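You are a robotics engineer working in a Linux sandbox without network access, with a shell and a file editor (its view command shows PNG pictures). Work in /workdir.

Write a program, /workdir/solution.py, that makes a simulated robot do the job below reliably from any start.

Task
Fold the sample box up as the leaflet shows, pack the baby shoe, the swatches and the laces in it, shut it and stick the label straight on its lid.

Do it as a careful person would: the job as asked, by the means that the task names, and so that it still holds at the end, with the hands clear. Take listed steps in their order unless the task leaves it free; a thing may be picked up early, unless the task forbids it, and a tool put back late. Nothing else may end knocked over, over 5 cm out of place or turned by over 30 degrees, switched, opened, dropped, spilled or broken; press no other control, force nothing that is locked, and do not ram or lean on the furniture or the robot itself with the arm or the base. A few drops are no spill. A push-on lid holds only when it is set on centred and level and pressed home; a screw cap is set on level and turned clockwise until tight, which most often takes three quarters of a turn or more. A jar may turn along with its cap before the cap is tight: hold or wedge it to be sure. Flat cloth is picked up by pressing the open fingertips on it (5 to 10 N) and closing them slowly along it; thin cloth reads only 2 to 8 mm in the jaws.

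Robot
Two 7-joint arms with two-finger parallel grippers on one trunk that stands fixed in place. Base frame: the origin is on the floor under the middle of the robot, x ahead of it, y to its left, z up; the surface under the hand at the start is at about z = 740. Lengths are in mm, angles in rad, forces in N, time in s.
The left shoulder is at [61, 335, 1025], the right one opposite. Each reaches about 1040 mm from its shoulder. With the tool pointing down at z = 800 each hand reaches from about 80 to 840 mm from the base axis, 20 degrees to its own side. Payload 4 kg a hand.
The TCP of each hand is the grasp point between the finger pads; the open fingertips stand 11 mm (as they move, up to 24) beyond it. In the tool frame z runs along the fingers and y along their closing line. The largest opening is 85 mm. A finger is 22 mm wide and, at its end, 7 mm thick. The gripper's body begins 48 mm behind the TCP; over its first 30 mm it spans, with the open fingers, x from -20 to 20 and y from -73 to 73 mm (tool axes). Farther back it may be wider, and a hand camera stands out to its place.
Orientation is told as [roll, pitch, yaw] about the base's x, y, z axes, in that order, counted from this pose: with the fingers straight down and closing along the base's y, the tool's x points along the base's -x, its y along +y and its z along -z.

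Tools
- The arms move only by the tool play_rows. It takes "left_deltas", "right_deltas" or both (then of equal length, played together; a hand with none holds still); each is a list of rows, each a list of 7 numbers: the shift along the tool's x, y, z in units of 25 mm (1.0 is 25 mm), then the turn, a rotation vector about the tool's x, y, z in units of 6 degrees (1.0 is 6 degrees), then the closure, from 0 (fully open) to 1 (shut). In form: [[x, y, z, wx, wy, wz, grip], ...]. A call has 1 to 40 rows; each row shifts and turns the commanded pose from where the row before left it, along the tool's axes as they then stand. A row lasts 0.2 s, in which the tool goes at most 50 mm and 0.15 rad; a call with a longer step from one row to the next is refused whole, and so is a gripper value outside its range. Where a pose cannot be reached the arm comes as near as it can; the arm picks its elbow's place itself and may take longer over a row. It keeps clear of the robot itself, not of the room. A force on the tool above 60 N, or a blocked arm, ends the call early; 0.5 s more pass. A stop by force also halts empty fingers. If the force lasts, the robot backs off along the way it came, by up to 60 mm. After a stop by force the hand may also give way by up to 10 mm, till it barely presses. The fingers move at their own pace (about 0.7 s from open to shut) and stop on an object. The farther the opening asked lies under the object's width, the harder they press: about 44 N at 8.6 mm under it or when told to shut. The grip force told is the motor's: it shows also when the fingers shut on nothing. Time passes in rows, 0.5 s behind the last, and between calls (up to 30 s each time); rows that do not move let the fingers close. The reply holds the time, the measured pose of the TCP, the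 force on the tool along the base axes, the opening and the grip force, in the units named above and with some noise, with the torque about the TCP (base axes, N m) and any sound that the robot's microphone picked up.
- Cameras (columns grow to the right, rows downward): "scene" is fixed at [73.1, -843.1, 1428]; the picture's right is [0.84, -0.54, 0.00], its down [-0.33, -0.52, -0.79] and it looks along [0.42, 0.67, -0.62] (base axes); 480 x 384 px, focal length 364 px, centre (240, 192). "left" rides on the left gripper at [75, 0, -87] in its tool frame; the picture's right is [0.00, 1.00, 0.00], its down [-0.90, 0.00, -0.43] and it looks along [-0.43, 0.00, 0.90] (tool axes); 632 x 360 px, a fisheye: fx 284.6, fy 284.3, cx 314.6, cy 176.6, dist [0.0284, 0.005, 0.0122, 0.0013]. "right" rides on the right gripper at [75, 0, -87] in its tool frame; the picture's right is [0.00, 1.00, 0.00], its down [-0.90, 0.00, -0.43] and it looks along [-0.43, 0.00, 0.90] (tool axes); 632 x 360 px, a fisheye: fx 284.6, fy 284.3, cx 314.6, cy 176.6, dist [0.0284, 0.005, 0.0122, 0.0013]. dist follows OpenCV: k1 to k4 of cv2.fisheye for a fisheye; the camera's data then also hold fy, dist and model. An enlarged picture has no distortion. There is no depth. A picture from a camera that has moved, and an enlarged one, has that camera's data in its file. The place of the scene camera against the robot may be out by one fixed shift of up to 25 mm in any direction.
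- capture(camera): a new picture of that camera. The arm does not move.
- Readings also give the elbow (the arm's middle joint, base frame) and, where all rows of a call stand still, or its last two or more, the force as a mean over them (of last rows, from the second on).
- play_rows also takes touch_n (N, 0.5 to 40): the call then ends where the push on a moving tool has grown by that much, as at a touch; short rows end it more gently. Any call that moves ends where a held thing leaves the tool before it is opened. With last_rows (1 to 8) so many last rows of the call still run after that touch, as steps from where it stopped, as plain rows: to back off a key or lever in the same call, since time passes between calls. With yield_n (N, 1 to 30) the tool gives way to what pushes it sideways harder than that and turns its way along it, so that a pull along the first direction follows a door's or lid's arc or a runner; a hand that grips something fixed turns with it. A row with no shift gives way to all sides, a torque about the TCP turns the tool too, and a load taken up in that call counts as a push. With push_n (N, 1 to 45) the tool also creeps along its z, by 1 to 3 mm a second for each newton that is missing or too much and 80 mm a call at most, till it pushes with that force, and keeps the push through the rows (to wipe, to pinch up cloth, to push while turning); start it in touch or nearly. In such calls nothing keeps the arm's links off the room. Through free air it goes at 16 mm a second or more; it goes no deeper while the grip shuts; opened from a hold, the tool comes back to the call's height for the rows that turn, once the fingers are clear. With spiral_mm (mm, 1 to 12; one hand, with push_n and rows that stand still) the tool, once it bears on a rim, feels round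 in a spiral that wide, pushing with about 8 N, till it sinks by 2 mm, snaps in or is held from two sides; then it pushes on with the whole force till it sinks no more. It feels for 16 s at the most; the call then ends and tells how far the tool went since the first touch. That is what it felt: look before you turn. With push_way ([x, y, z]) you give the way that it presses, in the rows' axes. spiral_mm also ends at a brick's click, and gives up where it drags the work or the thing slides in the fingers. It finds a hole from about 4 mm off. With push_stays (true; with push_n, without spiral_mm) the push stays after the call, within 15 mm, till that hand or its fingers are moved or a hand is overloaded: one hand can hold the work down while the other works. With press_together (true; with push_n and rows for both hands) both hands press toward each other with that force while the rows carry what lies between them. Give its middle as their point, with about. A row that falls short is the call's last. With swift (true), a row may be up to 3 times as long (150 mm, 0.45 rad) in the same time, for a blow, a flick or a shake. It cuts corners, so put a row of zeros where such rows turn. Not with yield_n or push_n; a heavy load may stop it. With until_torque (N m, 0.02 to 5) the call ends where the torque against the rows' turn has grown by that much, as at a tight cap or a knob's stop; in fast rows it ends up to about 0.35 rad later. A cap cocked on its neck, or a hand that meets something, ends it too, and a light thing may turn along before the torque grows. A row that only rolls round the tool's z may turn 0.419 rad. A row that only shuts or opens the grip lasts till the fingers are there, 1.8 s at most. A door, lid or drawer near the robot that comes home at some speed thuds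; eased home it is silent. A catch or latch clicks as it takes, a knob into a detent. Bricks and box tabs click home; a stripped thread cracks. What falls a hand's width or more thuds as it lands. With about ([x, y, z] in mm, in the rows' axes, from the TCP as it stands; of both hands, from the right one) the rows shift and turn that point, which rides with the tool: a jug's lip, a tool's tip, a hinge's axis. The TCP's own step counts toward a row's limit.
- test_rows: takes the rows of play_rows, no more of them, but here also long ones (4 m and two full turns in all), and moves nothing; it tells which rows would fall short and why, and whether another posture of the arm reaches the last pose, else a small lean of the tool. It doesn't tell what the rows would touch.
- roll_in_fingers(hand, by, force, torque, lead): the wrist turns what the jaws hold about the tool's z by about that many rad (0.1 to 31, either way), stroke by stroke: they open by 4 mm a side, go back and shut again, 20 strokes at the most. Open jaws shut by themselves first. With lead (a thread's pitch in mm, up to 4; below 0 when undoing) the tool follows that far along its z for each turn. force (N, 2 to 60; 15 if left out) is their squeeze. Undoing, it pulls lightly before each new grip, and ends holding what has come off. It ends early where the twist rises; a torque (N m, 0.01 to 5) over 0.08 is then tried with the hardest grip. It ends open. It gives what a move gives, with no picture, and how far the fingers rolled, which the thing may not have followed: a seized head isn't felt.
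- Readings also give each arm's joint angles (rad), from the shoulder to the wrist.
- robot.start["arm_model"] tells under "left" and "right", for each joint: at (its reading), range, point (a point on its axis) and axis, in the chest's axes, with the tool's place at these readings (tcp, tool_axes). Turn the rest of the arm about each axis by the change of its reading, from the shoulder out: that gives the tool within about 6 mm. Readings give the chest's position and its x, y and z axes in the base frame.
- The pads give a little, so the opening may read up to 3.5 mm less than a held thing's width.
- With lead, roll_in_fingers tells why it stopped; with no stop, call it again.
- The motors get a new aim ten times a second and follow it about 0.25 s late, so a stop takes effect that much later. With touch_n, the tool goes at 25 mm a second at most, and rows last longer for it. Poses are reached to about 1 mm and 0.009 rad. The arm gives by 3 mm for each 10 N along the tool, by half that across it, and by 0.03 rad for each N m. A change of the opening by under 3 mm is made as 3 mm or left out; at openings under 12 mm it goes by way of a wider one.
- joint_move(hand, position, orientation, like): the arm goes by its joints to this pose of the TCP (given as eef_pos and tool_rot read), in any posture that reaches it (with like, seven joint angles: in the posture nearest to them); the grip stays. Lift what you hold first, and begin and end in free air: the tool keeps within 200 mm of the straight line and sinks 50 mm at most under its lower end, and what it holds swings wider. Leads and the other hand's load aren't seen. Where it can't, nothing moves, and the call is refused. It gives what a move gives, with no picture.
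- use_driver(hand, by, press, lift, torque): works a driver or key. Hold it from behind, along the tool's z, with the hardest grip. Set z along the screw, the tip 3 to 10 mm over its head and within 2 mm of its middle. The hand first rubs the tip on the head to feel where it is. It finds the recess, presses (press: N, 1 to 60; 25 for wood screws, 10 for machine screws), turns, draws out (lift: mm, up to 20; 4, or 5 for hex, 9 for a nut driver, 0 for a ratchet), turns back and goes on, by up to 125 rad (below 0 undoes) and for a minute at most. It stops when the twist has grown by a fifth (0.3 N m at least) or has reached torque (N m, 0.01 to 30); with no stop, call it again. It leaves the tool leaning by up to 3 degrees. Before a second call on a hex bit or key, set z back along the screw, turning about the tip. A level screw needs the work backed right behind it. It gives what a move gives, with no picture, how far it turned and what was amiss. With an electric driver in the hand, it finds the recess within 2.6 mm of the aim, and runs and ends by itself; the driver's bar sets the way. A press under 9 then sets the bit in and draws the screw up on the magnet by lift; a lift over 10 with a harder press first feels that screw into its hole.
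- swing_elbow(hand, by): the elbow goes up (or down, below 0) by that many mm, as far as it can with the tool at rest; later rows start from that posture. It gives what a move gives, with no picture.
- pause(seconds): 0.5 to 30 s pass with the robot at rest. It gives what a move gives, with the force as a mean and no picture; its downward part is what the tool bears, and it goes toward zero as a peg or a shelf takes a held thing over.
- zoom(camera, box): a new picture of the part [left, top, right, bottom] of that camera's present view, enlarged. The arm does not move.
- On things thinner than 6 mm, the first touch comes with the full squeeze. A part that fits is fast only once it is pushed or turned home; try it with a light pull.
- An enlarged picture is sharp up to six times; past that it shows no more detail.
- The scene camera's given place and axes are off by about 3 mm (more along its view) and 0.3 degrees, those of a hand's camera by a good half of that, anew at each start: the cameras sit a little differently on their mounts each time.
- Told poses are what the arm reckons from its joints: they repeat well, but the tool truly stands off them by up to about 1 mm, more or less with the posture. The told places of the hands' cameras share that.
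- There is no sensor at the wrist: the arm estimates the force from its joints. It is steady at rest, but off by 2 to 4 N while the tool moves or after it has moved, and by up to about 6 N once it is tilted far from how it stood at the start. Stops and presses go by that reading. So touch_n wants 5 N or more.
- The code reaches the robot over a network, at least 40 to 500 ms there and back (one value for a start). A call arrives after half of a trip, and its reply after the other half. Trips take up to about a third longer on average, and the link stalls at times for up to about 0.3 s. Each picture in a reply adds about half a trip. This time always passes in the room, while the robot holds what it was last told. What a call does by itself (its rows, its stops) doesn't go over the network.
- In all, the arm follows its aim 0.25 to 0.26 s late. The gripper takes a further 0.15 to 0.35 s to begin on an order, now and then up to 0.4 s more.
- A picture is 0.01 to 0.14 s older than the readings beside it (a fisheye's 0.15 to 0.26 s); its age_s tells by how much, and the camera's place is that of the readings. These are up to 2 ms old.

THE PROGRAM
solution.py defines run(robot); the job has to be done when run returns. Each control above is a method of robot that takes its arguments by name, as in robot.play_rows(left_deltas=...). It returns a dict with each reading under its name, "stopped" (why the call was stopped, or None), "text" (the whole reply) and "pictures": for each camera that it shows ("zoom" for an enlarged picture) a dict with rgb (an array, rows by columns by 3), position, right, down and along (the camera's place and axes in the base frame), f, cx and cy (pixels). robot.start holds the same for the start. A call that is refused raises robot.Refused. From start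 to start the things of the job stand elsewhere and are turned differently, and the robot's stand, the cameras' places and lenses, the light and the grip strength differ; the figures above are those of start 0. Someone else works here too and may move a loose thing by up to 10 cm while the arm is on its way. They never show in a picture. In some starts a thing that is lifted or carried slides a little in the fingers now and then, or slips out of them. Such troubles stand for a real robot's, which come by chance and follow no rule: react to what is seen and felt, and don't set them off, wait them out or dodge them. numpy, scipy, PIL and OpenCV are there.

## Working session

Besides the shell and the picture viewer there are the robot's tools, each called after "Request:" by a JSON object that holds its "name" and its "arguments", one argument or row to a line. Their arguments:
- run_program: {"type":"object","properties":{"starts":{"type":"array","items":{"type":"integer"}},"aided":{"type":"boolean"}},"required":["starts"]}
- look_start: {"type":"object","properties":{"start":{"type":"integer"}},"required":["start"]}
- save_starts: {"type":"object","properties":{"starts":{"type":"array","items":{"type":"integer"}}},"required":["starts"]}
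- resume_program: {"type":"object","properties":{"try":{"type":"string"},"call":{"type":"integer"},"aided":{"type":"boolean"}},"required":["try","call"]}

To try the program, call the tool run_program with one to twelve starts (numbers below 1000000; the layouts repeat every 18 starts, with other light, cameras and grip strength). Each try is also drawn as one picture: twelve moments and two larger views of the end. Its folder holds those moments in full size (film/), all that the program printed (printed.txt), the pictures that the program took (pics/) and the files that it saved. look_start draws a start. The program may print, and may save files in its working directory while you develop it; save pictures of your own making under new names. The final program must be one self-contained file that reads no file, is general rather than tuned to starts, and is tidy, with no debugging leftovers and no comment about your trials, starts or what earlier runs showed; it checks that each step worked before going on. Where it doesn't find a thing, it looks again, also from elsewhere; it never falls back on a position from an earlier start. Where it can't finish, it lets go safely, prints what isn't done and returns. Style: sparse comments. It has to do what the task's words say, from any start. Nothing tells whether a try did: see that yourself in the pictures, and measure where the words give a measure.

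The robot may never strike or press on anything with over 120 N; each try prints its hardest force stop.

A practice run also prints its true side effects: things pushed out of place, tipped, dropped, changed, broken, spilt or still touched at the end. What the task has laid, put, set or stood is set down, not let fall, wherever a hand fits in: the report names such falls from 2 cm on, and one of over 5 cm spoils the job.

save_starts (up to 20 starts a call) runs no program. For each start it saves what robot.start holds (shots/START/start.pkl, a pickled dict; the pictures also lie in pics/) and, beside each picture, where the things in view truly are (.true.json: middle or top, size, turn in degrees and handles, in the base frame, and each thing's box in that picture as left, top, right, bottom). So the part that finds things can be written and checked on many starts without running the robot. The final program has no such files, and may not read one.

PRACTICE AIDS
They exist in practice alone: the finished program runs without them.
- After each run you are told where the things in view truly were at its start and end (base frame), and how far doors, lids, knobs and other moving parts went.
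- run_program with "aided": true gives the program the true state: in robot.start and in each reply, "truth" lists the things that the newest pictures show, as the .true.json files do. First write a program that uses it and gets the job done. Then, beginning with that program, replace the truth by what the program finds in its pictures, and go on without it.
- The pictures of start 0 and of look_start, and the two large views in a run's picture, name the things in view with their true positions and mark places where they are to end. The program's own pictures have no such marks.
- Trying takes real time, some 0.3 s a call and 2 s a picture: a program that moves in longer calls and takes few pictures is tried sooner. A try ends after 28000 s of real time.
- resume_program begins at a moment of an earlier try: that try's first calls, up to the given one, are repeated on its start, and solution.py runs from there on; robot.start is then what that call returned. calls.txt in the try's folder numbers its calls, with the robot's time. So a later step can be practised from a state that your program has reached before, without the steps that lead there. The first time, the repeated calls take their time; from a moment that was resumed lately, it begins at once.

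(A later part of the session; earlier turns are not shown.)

```bash
cd /workdir; cat runs/045*start0/log.txt | cut -c1-200 | tail -75; cat dev/x1.py; ls dev
```

```text
push -1.9 t212 l[-1.9 238.7 0.1] d[1 -7 -1] f[1 9 4] r[-10.7 -90.8 47.3] d[-1 -1 -7] f[0 0 16] w9.6 box-1,-1,0/0
peeled t216 l[-2.4 173.3 66.2] d[1 -0 -4] f[-2 3 10] box-1,-3,0/0 LT6 LI82
hem t220 l[-1.0 186.2 41.9] d[1 1 -1] f[0 -2 -1] w3.2 box-0,-1,-1/0 LI56
let go t226 l[0.0 159.1 141.9] d[-0 -1 -0] f[-0 0 0] w40.0 box1,-1,-1/0 LI36
astride t231 l[26.7 94.1 84.0] d[1 -0 -1] f[0 2 -1] w62.1 box-0,-1,-1/0 LBe95 LO79 LI54
level t234 l[27.2 81.7 52.2] d[1 1 -2] f[-1 0 2] w33.3 box-0,-1,-1/0 LFe93 LBe92 LO86 LT12 LI120
down t236 l[27.3 84.8 46.0] d[1 3 -7] f[-1 -1 10] w18.2 box-0,0,-1/0 LFe90 LBe90 LO90 LT22 LI136
pressed t246 l[28.2 89.7 8.0] d[-0 0 -25] f[-6 7 44] w9.6 box1,-1,-1/0 LT68 LI112
 !! t249 heard: click, click
loose t249 l[28.5 87.8 6.2] d[-0 2 -23] f[-8 8 37] w14.7 box1,0,-1/0 LT90 LI90
outside 0.00 clicks 2 t256 box-0,-1,-1/0
   place 10.91 470.00 -130.00 0 16.35 278.91 680.64 
   spot shape 0.5 0.87 (468.1,-129.1,0.1) T(467,-131,0)
box t265 box-1,-2,-0/0 RT82
in tray baby shoe 0 t265 box-1,-2,-0/0
   grip 38.00 333.62 0 0 -218.00 
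   spot baby shoe 0.70 (386.1,-427.1,-38.0) T(385,-427,-42)
   grip 29.57 329.66 0 0 -218.00 
   spot baby shoe 0.69 (387.7,-429.8,-40.0) T(385,-427,-42)
   grip 28.44 332.17 0 0 -220.00 
gripped t282 r[373.5 -418.4 758.3] d[0 0 -0] f[0 1 2] w32.3
slid t296 r[19.3 18.0 26.1] d[2 -0 -0] f[-0 0 3] w32.3 box-1,-1,-0/0
   spot shape 0.5 0.84 (467.7,-128.5,0.0) T(466,-130,0)
box t311 box-2,-2,-0/0
in tray baby shoe 3528 t311 box-2,-2,-0/0
   spot shape 0.5 0.85 (467.7,-128.3,0.1) T(466,-130,0)
box t315 box-2,-2,-0/0
in tray swatches 680 t315 box-2,-2,-0/0
   grip 23.00 505.29 0 0 -12.00 
   spot swatches 0.88 (559.0,-393.0,-104.0) T(559,-394,-104)
   grip 23.00 505.29 0 0 -14.00 
gripped t327 r[558.6 -393.0 743.4] d[0 -0 -0] f[2 -0 1] w65.9
slid t341 r[-10.5 -0.9 9.9] d[3 -2 -4] f[-7 2 12] w65.9 box1,-1,1/0
   spot shape 0.5 0.80 (469.8,-126.5,1.7) T(468,-128,2)
box t349 box-2,-1,0/0
in tray swatches 1862 t349 box-2,-1,0/0
   spot shape 0.6 0.79 (469.4,-128.4,1.7) T(468,-128,2)
box t355 box-1,0,0/0
in tray laces 0 t355 box-1,0,0/0
   grip 55.63 381.72 0 0 54.00 
   spot laces 0.82 (340.9,78.9,144.0) T(342,80,142)
   grip 54.39 381.49 0 0 54.00 
gripped t366 l[341.3 79.1 742.6] d[-0 -0 0] f[-1 -1 1] w76.5
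slid t381 l[-42.9 -4.8 22.6] d[3 5 -16] f[-7 0 23] w76.2 box-1,0,0/0
   spot shape 0.5 0.84 (469.1,-128.6,1.6) T(468,-128,2)
box t389 box-1,1,0/0
in tray laces 741 t389 box-1,1,0/0
upright t405 l[66.6 -40.2 205.9] d[-3 0 -10] f[2 2 11] w2.9 box-7,2,-1/0 B91 Lid-6 T6
wing flat t412 r[61.6 -60.8 162.7] d[1 -1 -1] f[-1 6 2] w6.4 l[64.8 -41.1 206.0] d[-1 1 -10] f[0 2 11] w2.9 box-7,1,-1/0 Lid-4 RW172
   spot shape 0.5 0.85 (469.0,-125.1,1.0) T(468,-127,1)
box t430 box-1,-2,0/0 Lid-12 RW102
upright t443 r[65.6 40.3 209.4] d[-2 -0 -7] f[5 1 11] w2.9 box4,-1,0/0 Lid-1 T0
wing flat t450 l[63.9 60.4 161.8] d[-1 2 -0] f[3 -3 -4] w6.4 r[65.7 41.0 209.1] d[-2 -1 -7] f[3 2 11] w2.9 box3,-1,0/0 LW172
tuck t459 l[20.8 61.5 149.4] d[-1 1 -2] f[0 -2 0] w6.1 r[-17.3 35.3 161.1] d[2 -0 -3] f[-3 2 8] box5,0,2/0 Lid29 T114
lid 66 t463 l[-16.4 63.2 104.2] d[-4 -1 -1] f[5 -1 0] w6.1 r[-55.9 35.4 87.5] d[2 -0 -0] f[-3 3 2] box10,3,3/0 Lid66
shut t473 r[-35.3 0.0 68.2] d[-1 -0 -1] f[1 1 3] box1,4,3/0 Lid91 T89 RI98 LW103
   spot shape 0.4 0.73 (475.8,-121.0,3.5) T(475,-121,4)
box t484 box-1,0,1/0
ajar 0.00 t494 box-1,0,1/0
   spot label 0.72 (547.3,231.8,-30.0) T(548,233,-30)
pinch 75 t512 l[-41.5 38.3 75.4] d[-0 -0 -0] f[1 1 -3] box114,-342,34/0
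peeled t517 l[-41.3 36.1 91.7] d[-0 -1 -0] f[0 1 -4] box114,-342,34/0
up t519 l[-41.3 37.9 185.1] d[-0 0 0] f[0 1 -5] box114,-342,34/0
   spot shape 1.0 0.82 (481.3,-142.0,-0.5) T(475,-121,4)
laid t529 l[-37.1 34.3 94.2] d[-1 0 0] f[0 0 -3] box-3,20,1/0
   spot shape 1.0 0.89 (480.0,-140.9,3.5) T(475,-121,4)
laid t534 l[-41.0 32.7 93.8] d[-2 0 1] f[1 1 -3] box-3,20,1/0
   spot shape 0.5 0.71 (475.4,-121.5,3.3) T(474,-122,3)
box t552 box-1,-0,-0/0
   spot shape 0.8 0.76 (480.5,-140.5,7.1) T(474,-122,3)
   spot shape 0.5 0.70 (475.1,-121.1,3.3) T(474,-122,3)
box t580 box-1,-1,-0/0
   spot shape 0.7 0.76 (475.9,-140.8,7.3) T(474,-122,3)
   label (475.9,-140.8,7.3) (475.1,-121.1,3.3) T(477,-141,8)
 !! t585 left hand out of reach, approached as far as the arm can: row 15 (row 15: joint 6, 7 at its end (1 is at the shoulder); short by 2.0 mm and 0.14 rad)


def run(robot):
    A = Arms(robot); B = Frame(468, 20, 0)
    def J(tag):
        out('%s t%.0f ' % (tag, A.last['t']) + ' | '.join('%s y%d q%s e%s' % (NAME[h][0], A.aim[h][3], np.degrees(A.read(h, 'joint angles')).astype(int).tolist(), V(*A.read(h, 'elbow')).astype(int).tolist()) for h in NAME))
    def up():
        for h in NAME:
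            A.last = robot.swing_elbow(hand=NAME[h], by=300); trace(A)
        J('up')
    J('start')
    for k in range(2):
        A.travel({h: V(500, h * 310, 1060, h * 270, 0, 0, 85) for h in NAME}, 290); J('outlook')
        A.travel({h: B.pose(h, -30, 165, 175, 0, gap=60) for h in NAME}, 140); J('find')
        if k: up()
        A.travel({h: V(481, h * 344, 900, h * 194, 0, -h * 10, 70) for h in NAME}, 140); J('pick')
        A.travel({h: lane(B, h, 270, 0) for h in NAME}, 140); J('lane')
        up()
        A.travel({h: lane(B, h, 270, 0) for h in NAME}, 140); J('lane')
aid.py
base.py
build.sh
cam.py
core.py
dbg.py
dry.py
e1.py
e10.py
e11.py
e12.py
e13.py
e14.py
e15.py
e16.py
e17.py
e2.py
e3.py
e4.py
e5.py
e6.py
e7.py
e8.py
e9.py
eye.py
eye_old.py
fake.py
fk2.py
fk3.py
fold.py
kin.py
label.py
land.py
lay.py
mk.sh
mont.py
off.py
ops.py
p1.py
pack.py
plan.py
r1.py
r2.py
r3.py
r4.py
r5.py
r6.py
r7.py
tools.py
v1.py
v2.py
v3.py
v4.py
v5.py
v6.py
v7.py
x1.py
```

```bash
cd /workdir; cat dev/fake.py dev/kin.py; cat runs/046_start6/log.txt | cut -c1-250; cat runs/045_start6/calls.txt | sed -n '150,200p' | cut -c1-160
```

```text
"""Kinematic stand-in for the robot: follows rows by IK, reports limits. usage: fake.py start..."""
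import sys,pickle,json,importlib.util
sys.path.insert(0,'/workdir/dev')
from kin import *
from lay import things
import os
NEAR=int(os.environ.get('NEAR',45))
class Fake:
    class Refused(Exception): pass
    def __init__(s,n):
        s.start=pickle.load(open('/workdir/shots/%d/start.pkl'%n,'rb')); s.T=list(things(n).values()); s.start['truth']=s.T
        s.K={h:Kin(h,s.start) for h in ('left','right')}; s.q={h:V(*s.start[h+'_joint angles']) for h in s.K}
        s.P={h:(V(*s.start[h+'_eef_pos']),Rot.from_euler('xyz',s.start[h+'_tool_rot']).as_matrix()@R0) for h in s.K}
        s.g={h:85. for h in s.K}; s.t=0; s.pref={h:q.copy() for h,q in s.q.items()}
    def reply(s,txt=''):
        r={'t':s.t,'stopped':None,'text':txt,'truth':s.T}
        for h in s.K:
            p,M=s.P[h]
            r.update({h+'_eef_pos':p,h+'_tool_rot':Rot.from_matrix(M@R0).as_euler('xyz'),h+'_wrist_force':[0,0,0],h+'_ft_torque':[0,0,0],h+'_gripper_width':s.g[h],h+'_joint angles':s.q[h]})
        return r
    def body(s,h):
        p,M,ax,pt=s.K[h].fk(s.q[h]); el,wr=pt[3],p-M[:,2]*309
        t=np.linspace(0,1,14)[:,None]
        P=np.vstack([el+(wr-el)*t,wr+(p-M[:,2]*95-wr)*t,p+M@V(75,0,-90),p+M@V(0,45,-60),p+M@V(0,-45,-60),p+M@V(0,0,-25),p+M@V(0,0,10)])
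        return P,np.r_[np.full(28,45.),22,22,22,25,13]
    def play_rows(s,**kw):
        txt=[]; hs=[h for h in s.K if kw.get(h+'_deltas')]; n=len(kw[hs[0]+'_deltas']); worst={h:0 for h in hs}; lim={h:set() for h in hs}; near=(999,)
        for i in range(n):
            for h in hs:
                p,M=s.P[h]; r=V(*kw[h+'_deltas'][i]); k=3 if kw.get('swift') else 1
                assert np.linalg.norm(r[:3])<=2.0*k and np.linalg.norm(r[3:6])*math.radians(6)<=0.15*k and 0<=r[6]<=1,r
                p=p+M@r[:3]*25; M=M@turn(r[3:6],6); s.g[h]=85*(1-r[6]); s.P[h]=(p,M)
                s.q[h],e,a=s.K[h].ik(p,M,s.q[h],1,15); worst[h]=max(worst[h],round(e+a*3))
                lim[h]|={i+1 for i in range(7) if min(abs(s.q[h][i]-s.K[h].lim[i]))<0.05}
            (P,r),(Q,u)=s.body('left'),s.body('right')
            d=np.linalg.norm(P[:,None]-Q[None],axis=-1)-r[:,None]-u[None]
            near=min(near,(int(d.min()),*map(int,np.unravel_index(d.argmin(),d.shape))))
        for h in hs:
            if worst[h]>2 or lim[h]: txt.append('%s SHORT %d lim%s q%s'%(h,worst[h],sorted(lim[h]),np.degrees(s.q[h]).astype(int)))
        if near[0]<NEAR: txt.append('NEAR%s'%(near,))
        s.t+=n*0.2+0.7
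        if txt: print('[!!',*txt,end=']')
        return s.reply()
    def pause(s,seconds): s.t+=seconds; return s.reply()
    def capture(s,camera): return {"truth":s.T,"pictures":s.start.get("pictures")}
    def zoom(s,**k): return {}
if __name__=='__main__':
    for n in map(int,sys.argv[1:]):
        sp=importlib.util.spec_from_file_location('sol','/workdir/solution.py'); m=importlib.util.module_from_spec(sp); sp.loader.exec_module(m)
        m.SEEN["back wall"]=80; m.log=lambda A,tag='',*a,**k:print(tag,end=';'); m.survey=lambda *a:None; m.see=lambda *a:None
        print('=== start',n); f=Fake(n); m.run(f); print('t',f.t)
import pickle,sys
sys.path.insert(0,'/workdir/dev')
from core import *
S0=pickle.load(open('/workdir/shots/0/start.pkl','rb'))
class Kin:
    def __init__(s,h,st=S0):
        m=st['arm_model'][h]; s.at=V(*m['at']); s.ax=np.array([unit(a) for a in m['axis']]); s.pt=np.array(m['point'])+V(*st['chest position'])
        s.tcp=V(*m['tcp'])+V(*st['chest position']); s.R=np.array(m['tool_axes']).T; s.lim=np.array(m['range'])
    def fk(s,q):
        R=np.eye(3); t=np.zeros(3); ax=[];pt=[]
        for i in range(7):
            a=R@s.ax[i]; p=R@s.pt[i]+t; ax.append(a); pt.append(p)
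            Q=cv2.Rodrigues(a*(q[i]-s.at[i]))[0]
            R=Q@R; t=Q@(t-p)+p
        return R@s.tcp+t,R@s.R,np.array(ax),np.array(pt)
    def ik(s,p,R,q,pref=None,n=60):
        q=q.copy()
        for _ in range(n):
            P,Q,ax,pt=s.fk(q)
            e=np.r_[(p-P)/300,rotvec(R@Q.T)]
            J=np.r_[np.cross(ax,P-pt).T/300,ax.T]
            Ji=J.T@np.linalg.inv(J@J.T+1e-4*np.eye(6))
            dq=Ji@e
            if pref is not None:
                up=np.r_[np.cross(ax[:3],pt[3]-pt[:3])[:,2]/420,0,0,0,0]
                m=0.35; g=np.maximum(0,s.lim[:,0]+m-q)-np.maximum(0,q-s.lim[:,1]+m)
                dq+=(np.eye(7)-np.linalg.pinv(J,1e-3)@J)@(up*0.02+g*0.2)*(1 if _<n-4 else 0)
            dq*=min(1,0.3/max(1e-9,abs(dq).max()))
            q=np.clip(q+dq,s.lim[:,0],s.lim[:,1])
            if abs(dq).max()<1e-4: break
        return q,np.linalg.norm(e[:3])*300,np.degrees(np.linalg.norm(e[3:]))
start t0 l y0 q[-8, 21, -28, 88, 10, 72, 158] e[210, 359, 1417] | r y0 q[-22, 32, -58, 88, 28, 75, 141] e[260, -423, 1383]
outlook t8 l y269 q[17, 18, 21, 80, -6, 82, -86] e[190, 295, 1424] | r y-269 q[1, 17, -1, 80, 0, 81, -92] e[188, -331, 1424]
find t15 l y0 q[-4, 23, -34, 103, 15, 57, 143] e[226, 348, 1410] | r y0 q[-12, 35, -60, 99, 33, 65, 122] e[290, -390, 1371]
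pick t21 l y193 q[18, 24, 18, 103, 3, 53, -17] e[229, 279, 1407] | r y-194 q[2, 24, -4, 102, 14, 55, -29] e[233, -328, 1407]
lane t24 l y270 q[32, 22, 31, 109, -15, 51, -83] e[204, 246, 1411] | r y-269 q[18, 21, 6, 107, -3, 50, -100] e[211, -284, 1415]
 !! t26 left hand out of reach, approached as far as the arm can: row 1
 !! t26 right hand out of reach, approached as far as the arm can: row 1
up t26 l y270 q[21, 21, 16, 109, -7, 50, -90] e[207, 279, 1416] | r y-269 q[18, 22, 6, 107, -3, 50, -100] e[211, -284, 1415]
lane t28 l y270 q[20, 21, 16, 109, -8, 49, -89] e[206, 281, 1415] | r y-269 q[19, 22, 6, 107, -3, 50, -100] e[211, -283, 1414]
outlook t30 l y270 q[16, 18, 19, 80, -6, 82, -86] e[191, 298, 1423] | r y-269 q[10, 17, 11, 80, -2, 82, -89] e[188, -311, 1425]
find t37 l y0 q[-6, 24, -37, 103, 18, 57, 141] e[233, 354, 1407] | r y0 q[-6, 30, -48, 99, 25, 61, 129] e[265, -360, 1391]
 !! t38 left hand out of reach, approached as far as the arm can: row 1
 !! t40 right hand out of reach, approached as far as the arm can: row 1
up t40 l y0 q[0, 22, -27, 103, 13, 56, 146] e[222, 335, 1412] | r y0 q[4, 25, -30, 99, 15, 58, 139] e[238, -322, 1406]
pick t46 l y193 q[22, 24, 23, 103, 0, 53, -14] e[229, 266, 1405] | r y-193 q[21, 24, 22, 103, 1, 53, -15] e[227, -270, 1406]
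lane t49 l y269 q[37, 24, 39, 110, -19, 52, -78] e[203, 227, 1407] | r y-269 q[40, 24, 35, 108, -17, 52, -86] e[200, -221, 1406]
 !! t50 left hand out of reach, approached as far as the arm can: row 1
 !! t51 right hand out of reach, approached as far as the arm can: row 1
up t51 l y269 q[30, 22, 29, 109, -14, 51, -83] e[205, 250, 1412] | r y-269 q[33, 23, 26, 108, -13, 51, -90] e[204, -241, 1410]
lane t52 l y269 q[30, 22, 29, 109, -14, 51, -83] e[206, 250, 1411] | r y-269 q[33, 23, 26, 108, -13, 51, -90] e[203, -240, 1410]
150 299.7 s capture
151 302.2 s play_rows
152 306.6 s play_rows
153 307.7 s pause
154 307.8 s capture
155 309.3 s play_rows
156 311.7 s play_rows
157 313.1 s play_rows
158 314.6 s play_rows
159 317.0 s play_rows
160 318.2 s play_rows
161 320.3 s play_rows
162 321.1 s play_rows
163 321.9 s play_rows
164 324.3 s play_rows
165 327.0 s play_rows
166 328.2 s play_rows
167 330.4 s play_rows
168 332.8 s play_rows
169 338.4 s play_rows
170 339.4 s pause
171 339.5 s capture
172 341.9 s play_rows
173 346.1 s play_rows
174 347.2 s pause
175 347.3 s capture
176 348.7 s play_rows
177 351.1 s play_rows
178 352.5 s play_rows
179 354.1 s play_rows
180 356.5 s play_rows
181 357.4 s play_rows
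182 359.6 s play_rows
183 360.4 s play_rows
184 361.2 s play_rows
185 363.6 s play_rows
186 366.2 s play_rows
187 367.5 s play_rows
188 369.7 s play_rows
189 372.1 s play_rows
190 377.7 s play_rows
191 378.8 s pause
192 378.9 s capture
193 381.2 s play_rows
194 385.5 s play_rows
195 386.6 s pause
196 386.6 s capture
197 388.1 s play_rows
198 390.5 s play_rows
199 391.9 s play_rows
200 393.4 s play_rows
```

```bash
cd /workdir; cat runs/045_start6/printed.txt; grep -n -B8 -A12 "left the tool" runs/045_start8/log.txt | cut -c1-170 | tail -45; grep -c "left the tool" runs/04[45]*/log.txt; grep "left the tool" runs/04[45]*/log.txt | cut -c1-110
```

```text
Stopped: the baby shoe cannot be got into the box. Not done: packing the baby shoe, packing the swatches, packing the laces, shutting the box, labelling it.
44-ear t230 l[46.3 46.0 14.6] d[0 0 -1] f[2 -1 1] box-1,-2,-0/0 LFe96 LBe172
45-   spot shape 0.6 0.82 (521.7,-19.5,11.3) T(520,-21,11)
46-box t236 box-2,-1,-0/0
47-push -2.6 t242 l[-1.5 238.0 0.1] d[0 -6 -1] f[3 9 1] r[-11.5 -91.4 46.4] d[-2 -1 -9] f[-2 -0 15] w9.7 box-2,-1,-0/0
48-peeled t246 l[-2.1 172.9 66.9] d[1 0 -5] f[1 1 11] box-1,-3,-0/0 LT8 LI79
49-hem t251 l[-0.6 187.0 42.1] d[1 -0 -1] f[4 -6 1] w3.2 box-1,-1,-0/0 LI54
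50-let go t256 l[-0.7 159.5 142.9] d[1 -2 -1] f[2 -3 1] w40.1 box-1,-0,-0/0 LI35
51-astride t262 l[27.0 95.3 84.5] d[1 -2 -1] f[6 -2 2] w61.6 box-1,-0,-0/0 LBe96 LO77 LI53
52-level t265 l[27.7 83.0 53.2] d[0 -0 -3] f[5 -2 6] w34.0 box-1,-0,-0/0 LFe93 LBe93 LO85 LT15 LI116
53-down t268 l[27.4 85.9 46.2] d[1 2 -7] f[1 -4 11] w17.7 box-1,1,-0/0 LFe90 LBe90 LO90 LT25 LI135
54: !! t271 stopped in row 1 (left hand): the held thing left the tool; the commanded pose is now the measured one
55-pressed t278 l[29.2 89.8 8.7] d[-1 0 -22] f[-3 5 41] w9.7 box-1,-0,-0/0 LT64 LI116
56-loose t281 l[29.2 87.0 8.3] d[-1 3 -21] f[-5 5 39] w14.1 box-1,-0,-0/0 LT69 LI110
57-pressed t289 l[30.0 89.3 8.1] d[-2 1 -20] f[-2 5 40] w9.7 box-1,-0,-0/0
58- !! t291 heard: click, click
59-loose t291 l[30.2 87.2 6.5] d[-2 3 -19] f[-4 5 37] w14.4 box-1,-0,-0/0 LT88 LI92
60-outside 0.00 clicks 2 t301 box-2,-1,-0/0
61-   place -9.01 510.00 -10.00 0 30.00 328.03 658.61 
62-   spot shape 0.5 0.84 (506.6,-11.9,-0.2) T(506,-12,0)
63-box t315 box-1,-0,0/0
64-in tray baby shoe 0 t315 box-1,-0,0/0
65-   grip 19.84 315.24 0 0 -156.00 
66-   spot baby shoe 0.77 (380.6,-318.7,22.0) T(378,-318,19)
--
74-in tray baby shoe 3789 t369 box-1,-0,-0/0
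75-   spot shape 0.5 0.85 (506.5,-11.7,-0.1) T(506,-12,0)
76-box t374 box-1,-0,0/0
77-in tray swatches 825 t374 box-1,-0,0/0
78-   grip 28.27 443.91 0 0 -14.00 
79-   spot swatches 0.88 (499.8,-304.2,76.0) T(501,-303,76)
80-   grip 29.26 443.63 0 0 -14.00 
81-gripped t389 r[500.5 -304.6 743.8] d[-1 0 -1] f[-0 0 1] w65.9
82: !! t399 stopped in row 10 (right hand): the held thing left the tool; the commanded pose is now the measured one
83-rim t404 r[-28.2 -3.5 19.7] d[0 1 -2] f[-0 -1 6] box-1,-0,0/0
84-   spot shape 0.5 0.84 (505.9,-11.4,0.0) T(506,-11,0)
85-box t412 box0,0,-0/0
86-in tray swatches 1927 t412 box0,0,-0/0
87-   spot shape 0.6 0.85 (507.4,-11.3,0.1) T(506,-11,0)
88-box t419 box-1,0,-0/0
89-in tray laces 0 t419 box-1,0,-0/0
90-   grip 78.47 288.21 0 0 36.00 
91-   spot laces 0.83 (340.8,333.6,126.0) T(342,334,126)
92-   grip 81.67 285.37 0 0 36.00 
93-gripped t434 l[340.8 333.9 744.2] d[-0 -0 -1] f[4 -0 -1] w76.0
94-slid t450 l[-42.2 -1.6 23.9] d[2 2 -17] f[-7 4 30] w76.0 box-1,0,-0/0
runs/044_start1/log.txt:2
runs/044_start12/log.txt:2
runs/044_start3/log.txt:3
runs/044_start5/log.txt:2
runs/045_start0/log.txt:1
runs/045_start2/log.txt:4
runs/045_start4/log.txt:2
runs/045_start6/log.txt:4
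runs/045_start7/log.txt:3
runs/045_start8/log.txt:3
runs/044_start1/log.txt: !! t148 stopped in row 4 (right hand): the held thing left the tool; the commanded po
runs/044_start1/log.txt: !! t238 stopped in row 4 (left hand): the held thing left the tool; the commanded pos
runs/044_start12/log.txt: !! t143 stopped in row 5 (right hand): the held thing left the tool; the commanded p
runs/044_start12/log.txt: !! t239 stopped in row 4 (left hand): the held thing left the tool; the commanded po
runs/044_start3/log.txt: !! t146 stopped in row 4 (right hand): the held thing left the tool; the commanded po
runs/044_start3/log.txt: !! t232 stopped in row 3 (left hand): the held thing left the tool; the commanded pos
runs/044_start3/log.txt: !! t492 stopped in row 1 (right hand): the held thing left the tool; the commanded po
runs/044_start5/log.txt: !! t156 stopped in row 4 (right hand): the held thing left the tool; the commanded po
runs/044_start5/log.txt: !! t236 stopped in row 5 (left hand): the held thing left the tool; the commanded pos
runs/045_start0/log.txt: !! t148 stopped in row 5 (right hand): the held thing left the tool; the commanded po
runs/045_start2/log.txt: !! t143 stopped in row 4 (right hand): the held thing left the tool; the commanded po
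runs/045_start2/log.txt: !! t145 stopped in row 1 (right hand): the held thing left the tool; the commanded po
runs/045_start2/log.txt: !! t231 stopped in row 3 (left hand): the held thing left the tool; the commanded pos
runs/045_start2/log.txt: !! t234 stopped in row 2 (left hand): the held thing left the tool; the commanded pos
runs/045_start4/log.txt: !! t148 stopped in row 4 (right hand): the held thing left the tool; the commanded po
runs/045_start4/log.txt: !! t253 stopped in row 3 (left hand): the held thing left the tool; the commanded pos
runs/045_start6/log.txt: !! t146 stopped in row 4 (right hand): the held thing left the tool; the commanded po
runs/045_start6/log.txt: !! t230 stopped in row 5 (left hand): the held thing left the tool; the commanded pos
runs/045_start6/log.txt: !! t434 stopped in row 5 (right hand): the held thing left the tool; the commanded po
runs/045_start6/log.txt: !! t465 stopped in row 5 (right hand): the held thing left the tool; the commanded po
runs/045_start7/log.txt: !! t230 stopped in row 4 (left hand): the held thing left the tool; the commanded pos
runs/045_start7/log.txt: !! t232 stopped in row 2 (left hand): the held thing left the tool; the commanded pos
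runs/045_start7/log.txt: !! t274 stopped in row 5 (right hand): the held thing left the tool; the commanded po
runs/045_start8/log.txt: !! t163 stopped in row 4 (right hand): the held thing left the tool; the commanded po
runs/045_start8/log.txt: !! t271 stopped in row 1 (left hand): the held thing left the tool; the commanded pos
runs/045_start8/log.txt: !! t399 stopped in row 10 (right hand): the held thing left the tool; the commanded p
```

```bash
cd /workdir; grep -B6 -A10 "t274 stopped" runs/045_start7/log.txt | cut -c1-170; sed -n '66,74p' runs/045_start8/log.txt | cut -c1-170; for n in 0 2 4 7 8; do grep -h "^slid\|^rim\|^gripped" runs/045_start$n/log.txt | cut -c1-120; echo; done; ls runs/045_start8/pics | tail -32 | grep png | tr '\n' ' '
```

```text
   grip 38.00 331.63 0 0 -208.00 
   spot baby shoe 0.74 (396.9,-360.5,-28.0) T(396,-361,-31)
   grip 30.12 328.30 0 0 -208.00 
   spot baby shoe 0.72 (397.2,-361.9,-28.0) T(396,-361,-31)
   grip 28.74 328.75 0 0 -208.00 
gripped t273 r[381.4 -353.7 759.3] d[-0 0 -1] f[1 -2 2] w32.0
 !! t274 stopped in row 5 (right hand): the held thing left the tool; the commanded pose is now the measured one
   spot shape 0.5 0.84 (454.9,-59.3,-8.7) T(454,-61,-9)
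box t288 box-1,-2,-0/0
in tray baby shoe 0 t288 box-1,-2,-0/0
   grip 28.74 328.75 0 0 -208.00 
   spot baby shoe 0.73 (390.9,-352.3,-24.0) T(388,-351,-27)
   grip 36.12 321.53 0 0 -204.00 
gripped t302 r[374.2 -345.6 759.4] d[0 1 -1] f[0 -1 1] w32.0
slid t316 r[18.6 18.2 29.7] d[2 -0 -4] f[0 -1 7] w30.4 box-1,-1,-0/0
   spot shape 0.5 0.85 (454.3,-58.7,-8.5) T(454,-60,-9)
box t330 box-0,-1,-0/0
   spot baby shoe 0.77 (380.6,-318.7,22.0) T(378,-318,19)
   grip 15.07 435.29 24 0 -158.00 
   spot baby shoe 0.83 (386.4,-318.1,24.0) T(378,-318,19)
   grip 17.13 440.00 24 0 -156.00 
gripped t335 r[370.1 -326.1 762.4] d[-0 1 0] f[2 1 -1] w34.0
slid t353 r[21.0 18.6 30.7] d[0 -1 -0] f[2 -2 2] w34.0 box-1,-0,0/0
   spot shape 0.5 0.84 (506.6,-11.9,0.0) T(506,-12,0)
box t369 box-1,-0,-0/0
in tray baby shoe 3789 t369 box-1,-0,-0/0
gripped t282 r[373.5 -418.4 758.3] d[0 0 -0] f[0 1 2] w32.3
slid t296 r[19.3 18.0 26.1] d[2 -0 -0] f[-0 0 3] w32.3 box-1,-1,-0/0
gripped t327 r[558.6 -393.0 743.4] d[0 -0 -0] f[2 -0 1] w65.9
slid t341 r[-10.5 -0.9 9.9] d[3 -2 -4] f[-7 2 12] w65.9 box1,-1,1/0
gripped t366 l[341.3 79.1 742.6] d[-0 -0 0] f[-1 -1 1] w76.5
slid t381 l[-42.9 -4.8 22.6] d[3 5 -16] f[-7 0 23] w76.2 box-1,0,0/0

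gripped t275 r[372.2 -268.1 757.3] d[0 0 1] f[-1 -0 0] w32.7
slid t290 r[21.8 17.6 24.9] d[-1 0 1] f[-0 0 0] w32.7 box-2,2,0/0
gripped t318 r[562.6 -266.7 743.8] d[0 -0 -1] f[-1 -1 -0] w66.3
slid t334 r[-8.9 -2.5 7.0] d[1 -1 -1] f[-4 1 2] w66.3 box2,2,2/0
gripped t361 l[317.4 318.1 746.8] d[-1 1 -2] f[1 0 2] w75.9
slid t378 l[-43.1 -4.4 29.2] d[3 4 -19] f[-12 7 36] w69.9 box-1,1,0/0

gripped t296 r[348.2 -323.3 759.0] d[-0 -1 -1] f[0 1 3] w32.3
slid t313 r[22.3 17.7 27.0] d[-1 0 -1] f[-0 1 -0] w32.3 box0,-1,0/0
gripped t345 r[498.5 -303.7 744.5] d[-0 -0 -2] f[0 1 3] w65.9
slid t361 r[-8.2 -3.0 7.9] d[0 0 -2] f[-4 -1 5] w65.9 box3,0,2/0
gripped t390 l[352.4 359.3 743.7] d[-0 -1 -1] f[-0 -1 -0] w76.0
slid t404 l[-42.5 0.5 7.8] d[2 -0 -1] f[-5 -0 4] w76.0 box3,-1,-2/0

gripped t273 r[381.4 -353.7 759.3] d[-0 0 -1] f[1 -2 2] w32.0
gripped t302 r[374.2 -345.6 759.4] d[0 1 -1] f[0 -1 1] w32.0
slid t316 r[18.6 18.2 29.7] d[2 -0 -4] f[0 -1 7] w30.4 box-1,-1,-0/0
gripped t368 r[491.7 -362.6 743.6] d[-0 0 -1] f[1 1 -1] w66.0
slid t382 r[-9.1 -2.5 7.7] d[1 -0 -2] f[-2 -0 -0] w66.0 box2,-1,1/0
gripped t406 l[374.7 270.8 743.2] d[0 -0 -0] f[-1 0 -2] w75.9
slid t420 l[-43.6 -0.8 16.6] d[4 1 -10] f[-8 5 17] w75.9 box-1,-0,0/0

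gripped t335 r[370.1 -326.1 762.4] d[-0 1 0] f[2 1 -1] w34.0
slid t353 r[21.0 18.6 30.7] d[0 -1 -0] f[2 -2 2] w34.0 box-1,-0,0/0
gripped t389 r[500.5 -304.6 743.8] d[-1 0 -1] f[-0 0 1] w65.9
rim t404 r[-28.2 -3.5 19.7] d[0 1 -2] f[-0 -1 6] box-1,-0,0/0
gripped t434 l[340.8 333.9 744.2] d[-0 -0 -1] f[4 -0 -1] w76.0
slid t450 l[-42.2 -1.6 23.9] d[2 2 -17] f[-7 4 30] w76.0 box-1,0,-0/0

175_right.png 192_right.png 197_right.png 201_right.png 217_right.png 221_left.png 225_left.png 242_left.png 261_right.png 287_right.png 291_right.png 295_left.png 308_right.png 311_right.png 320_right.png 328_right.png 
```

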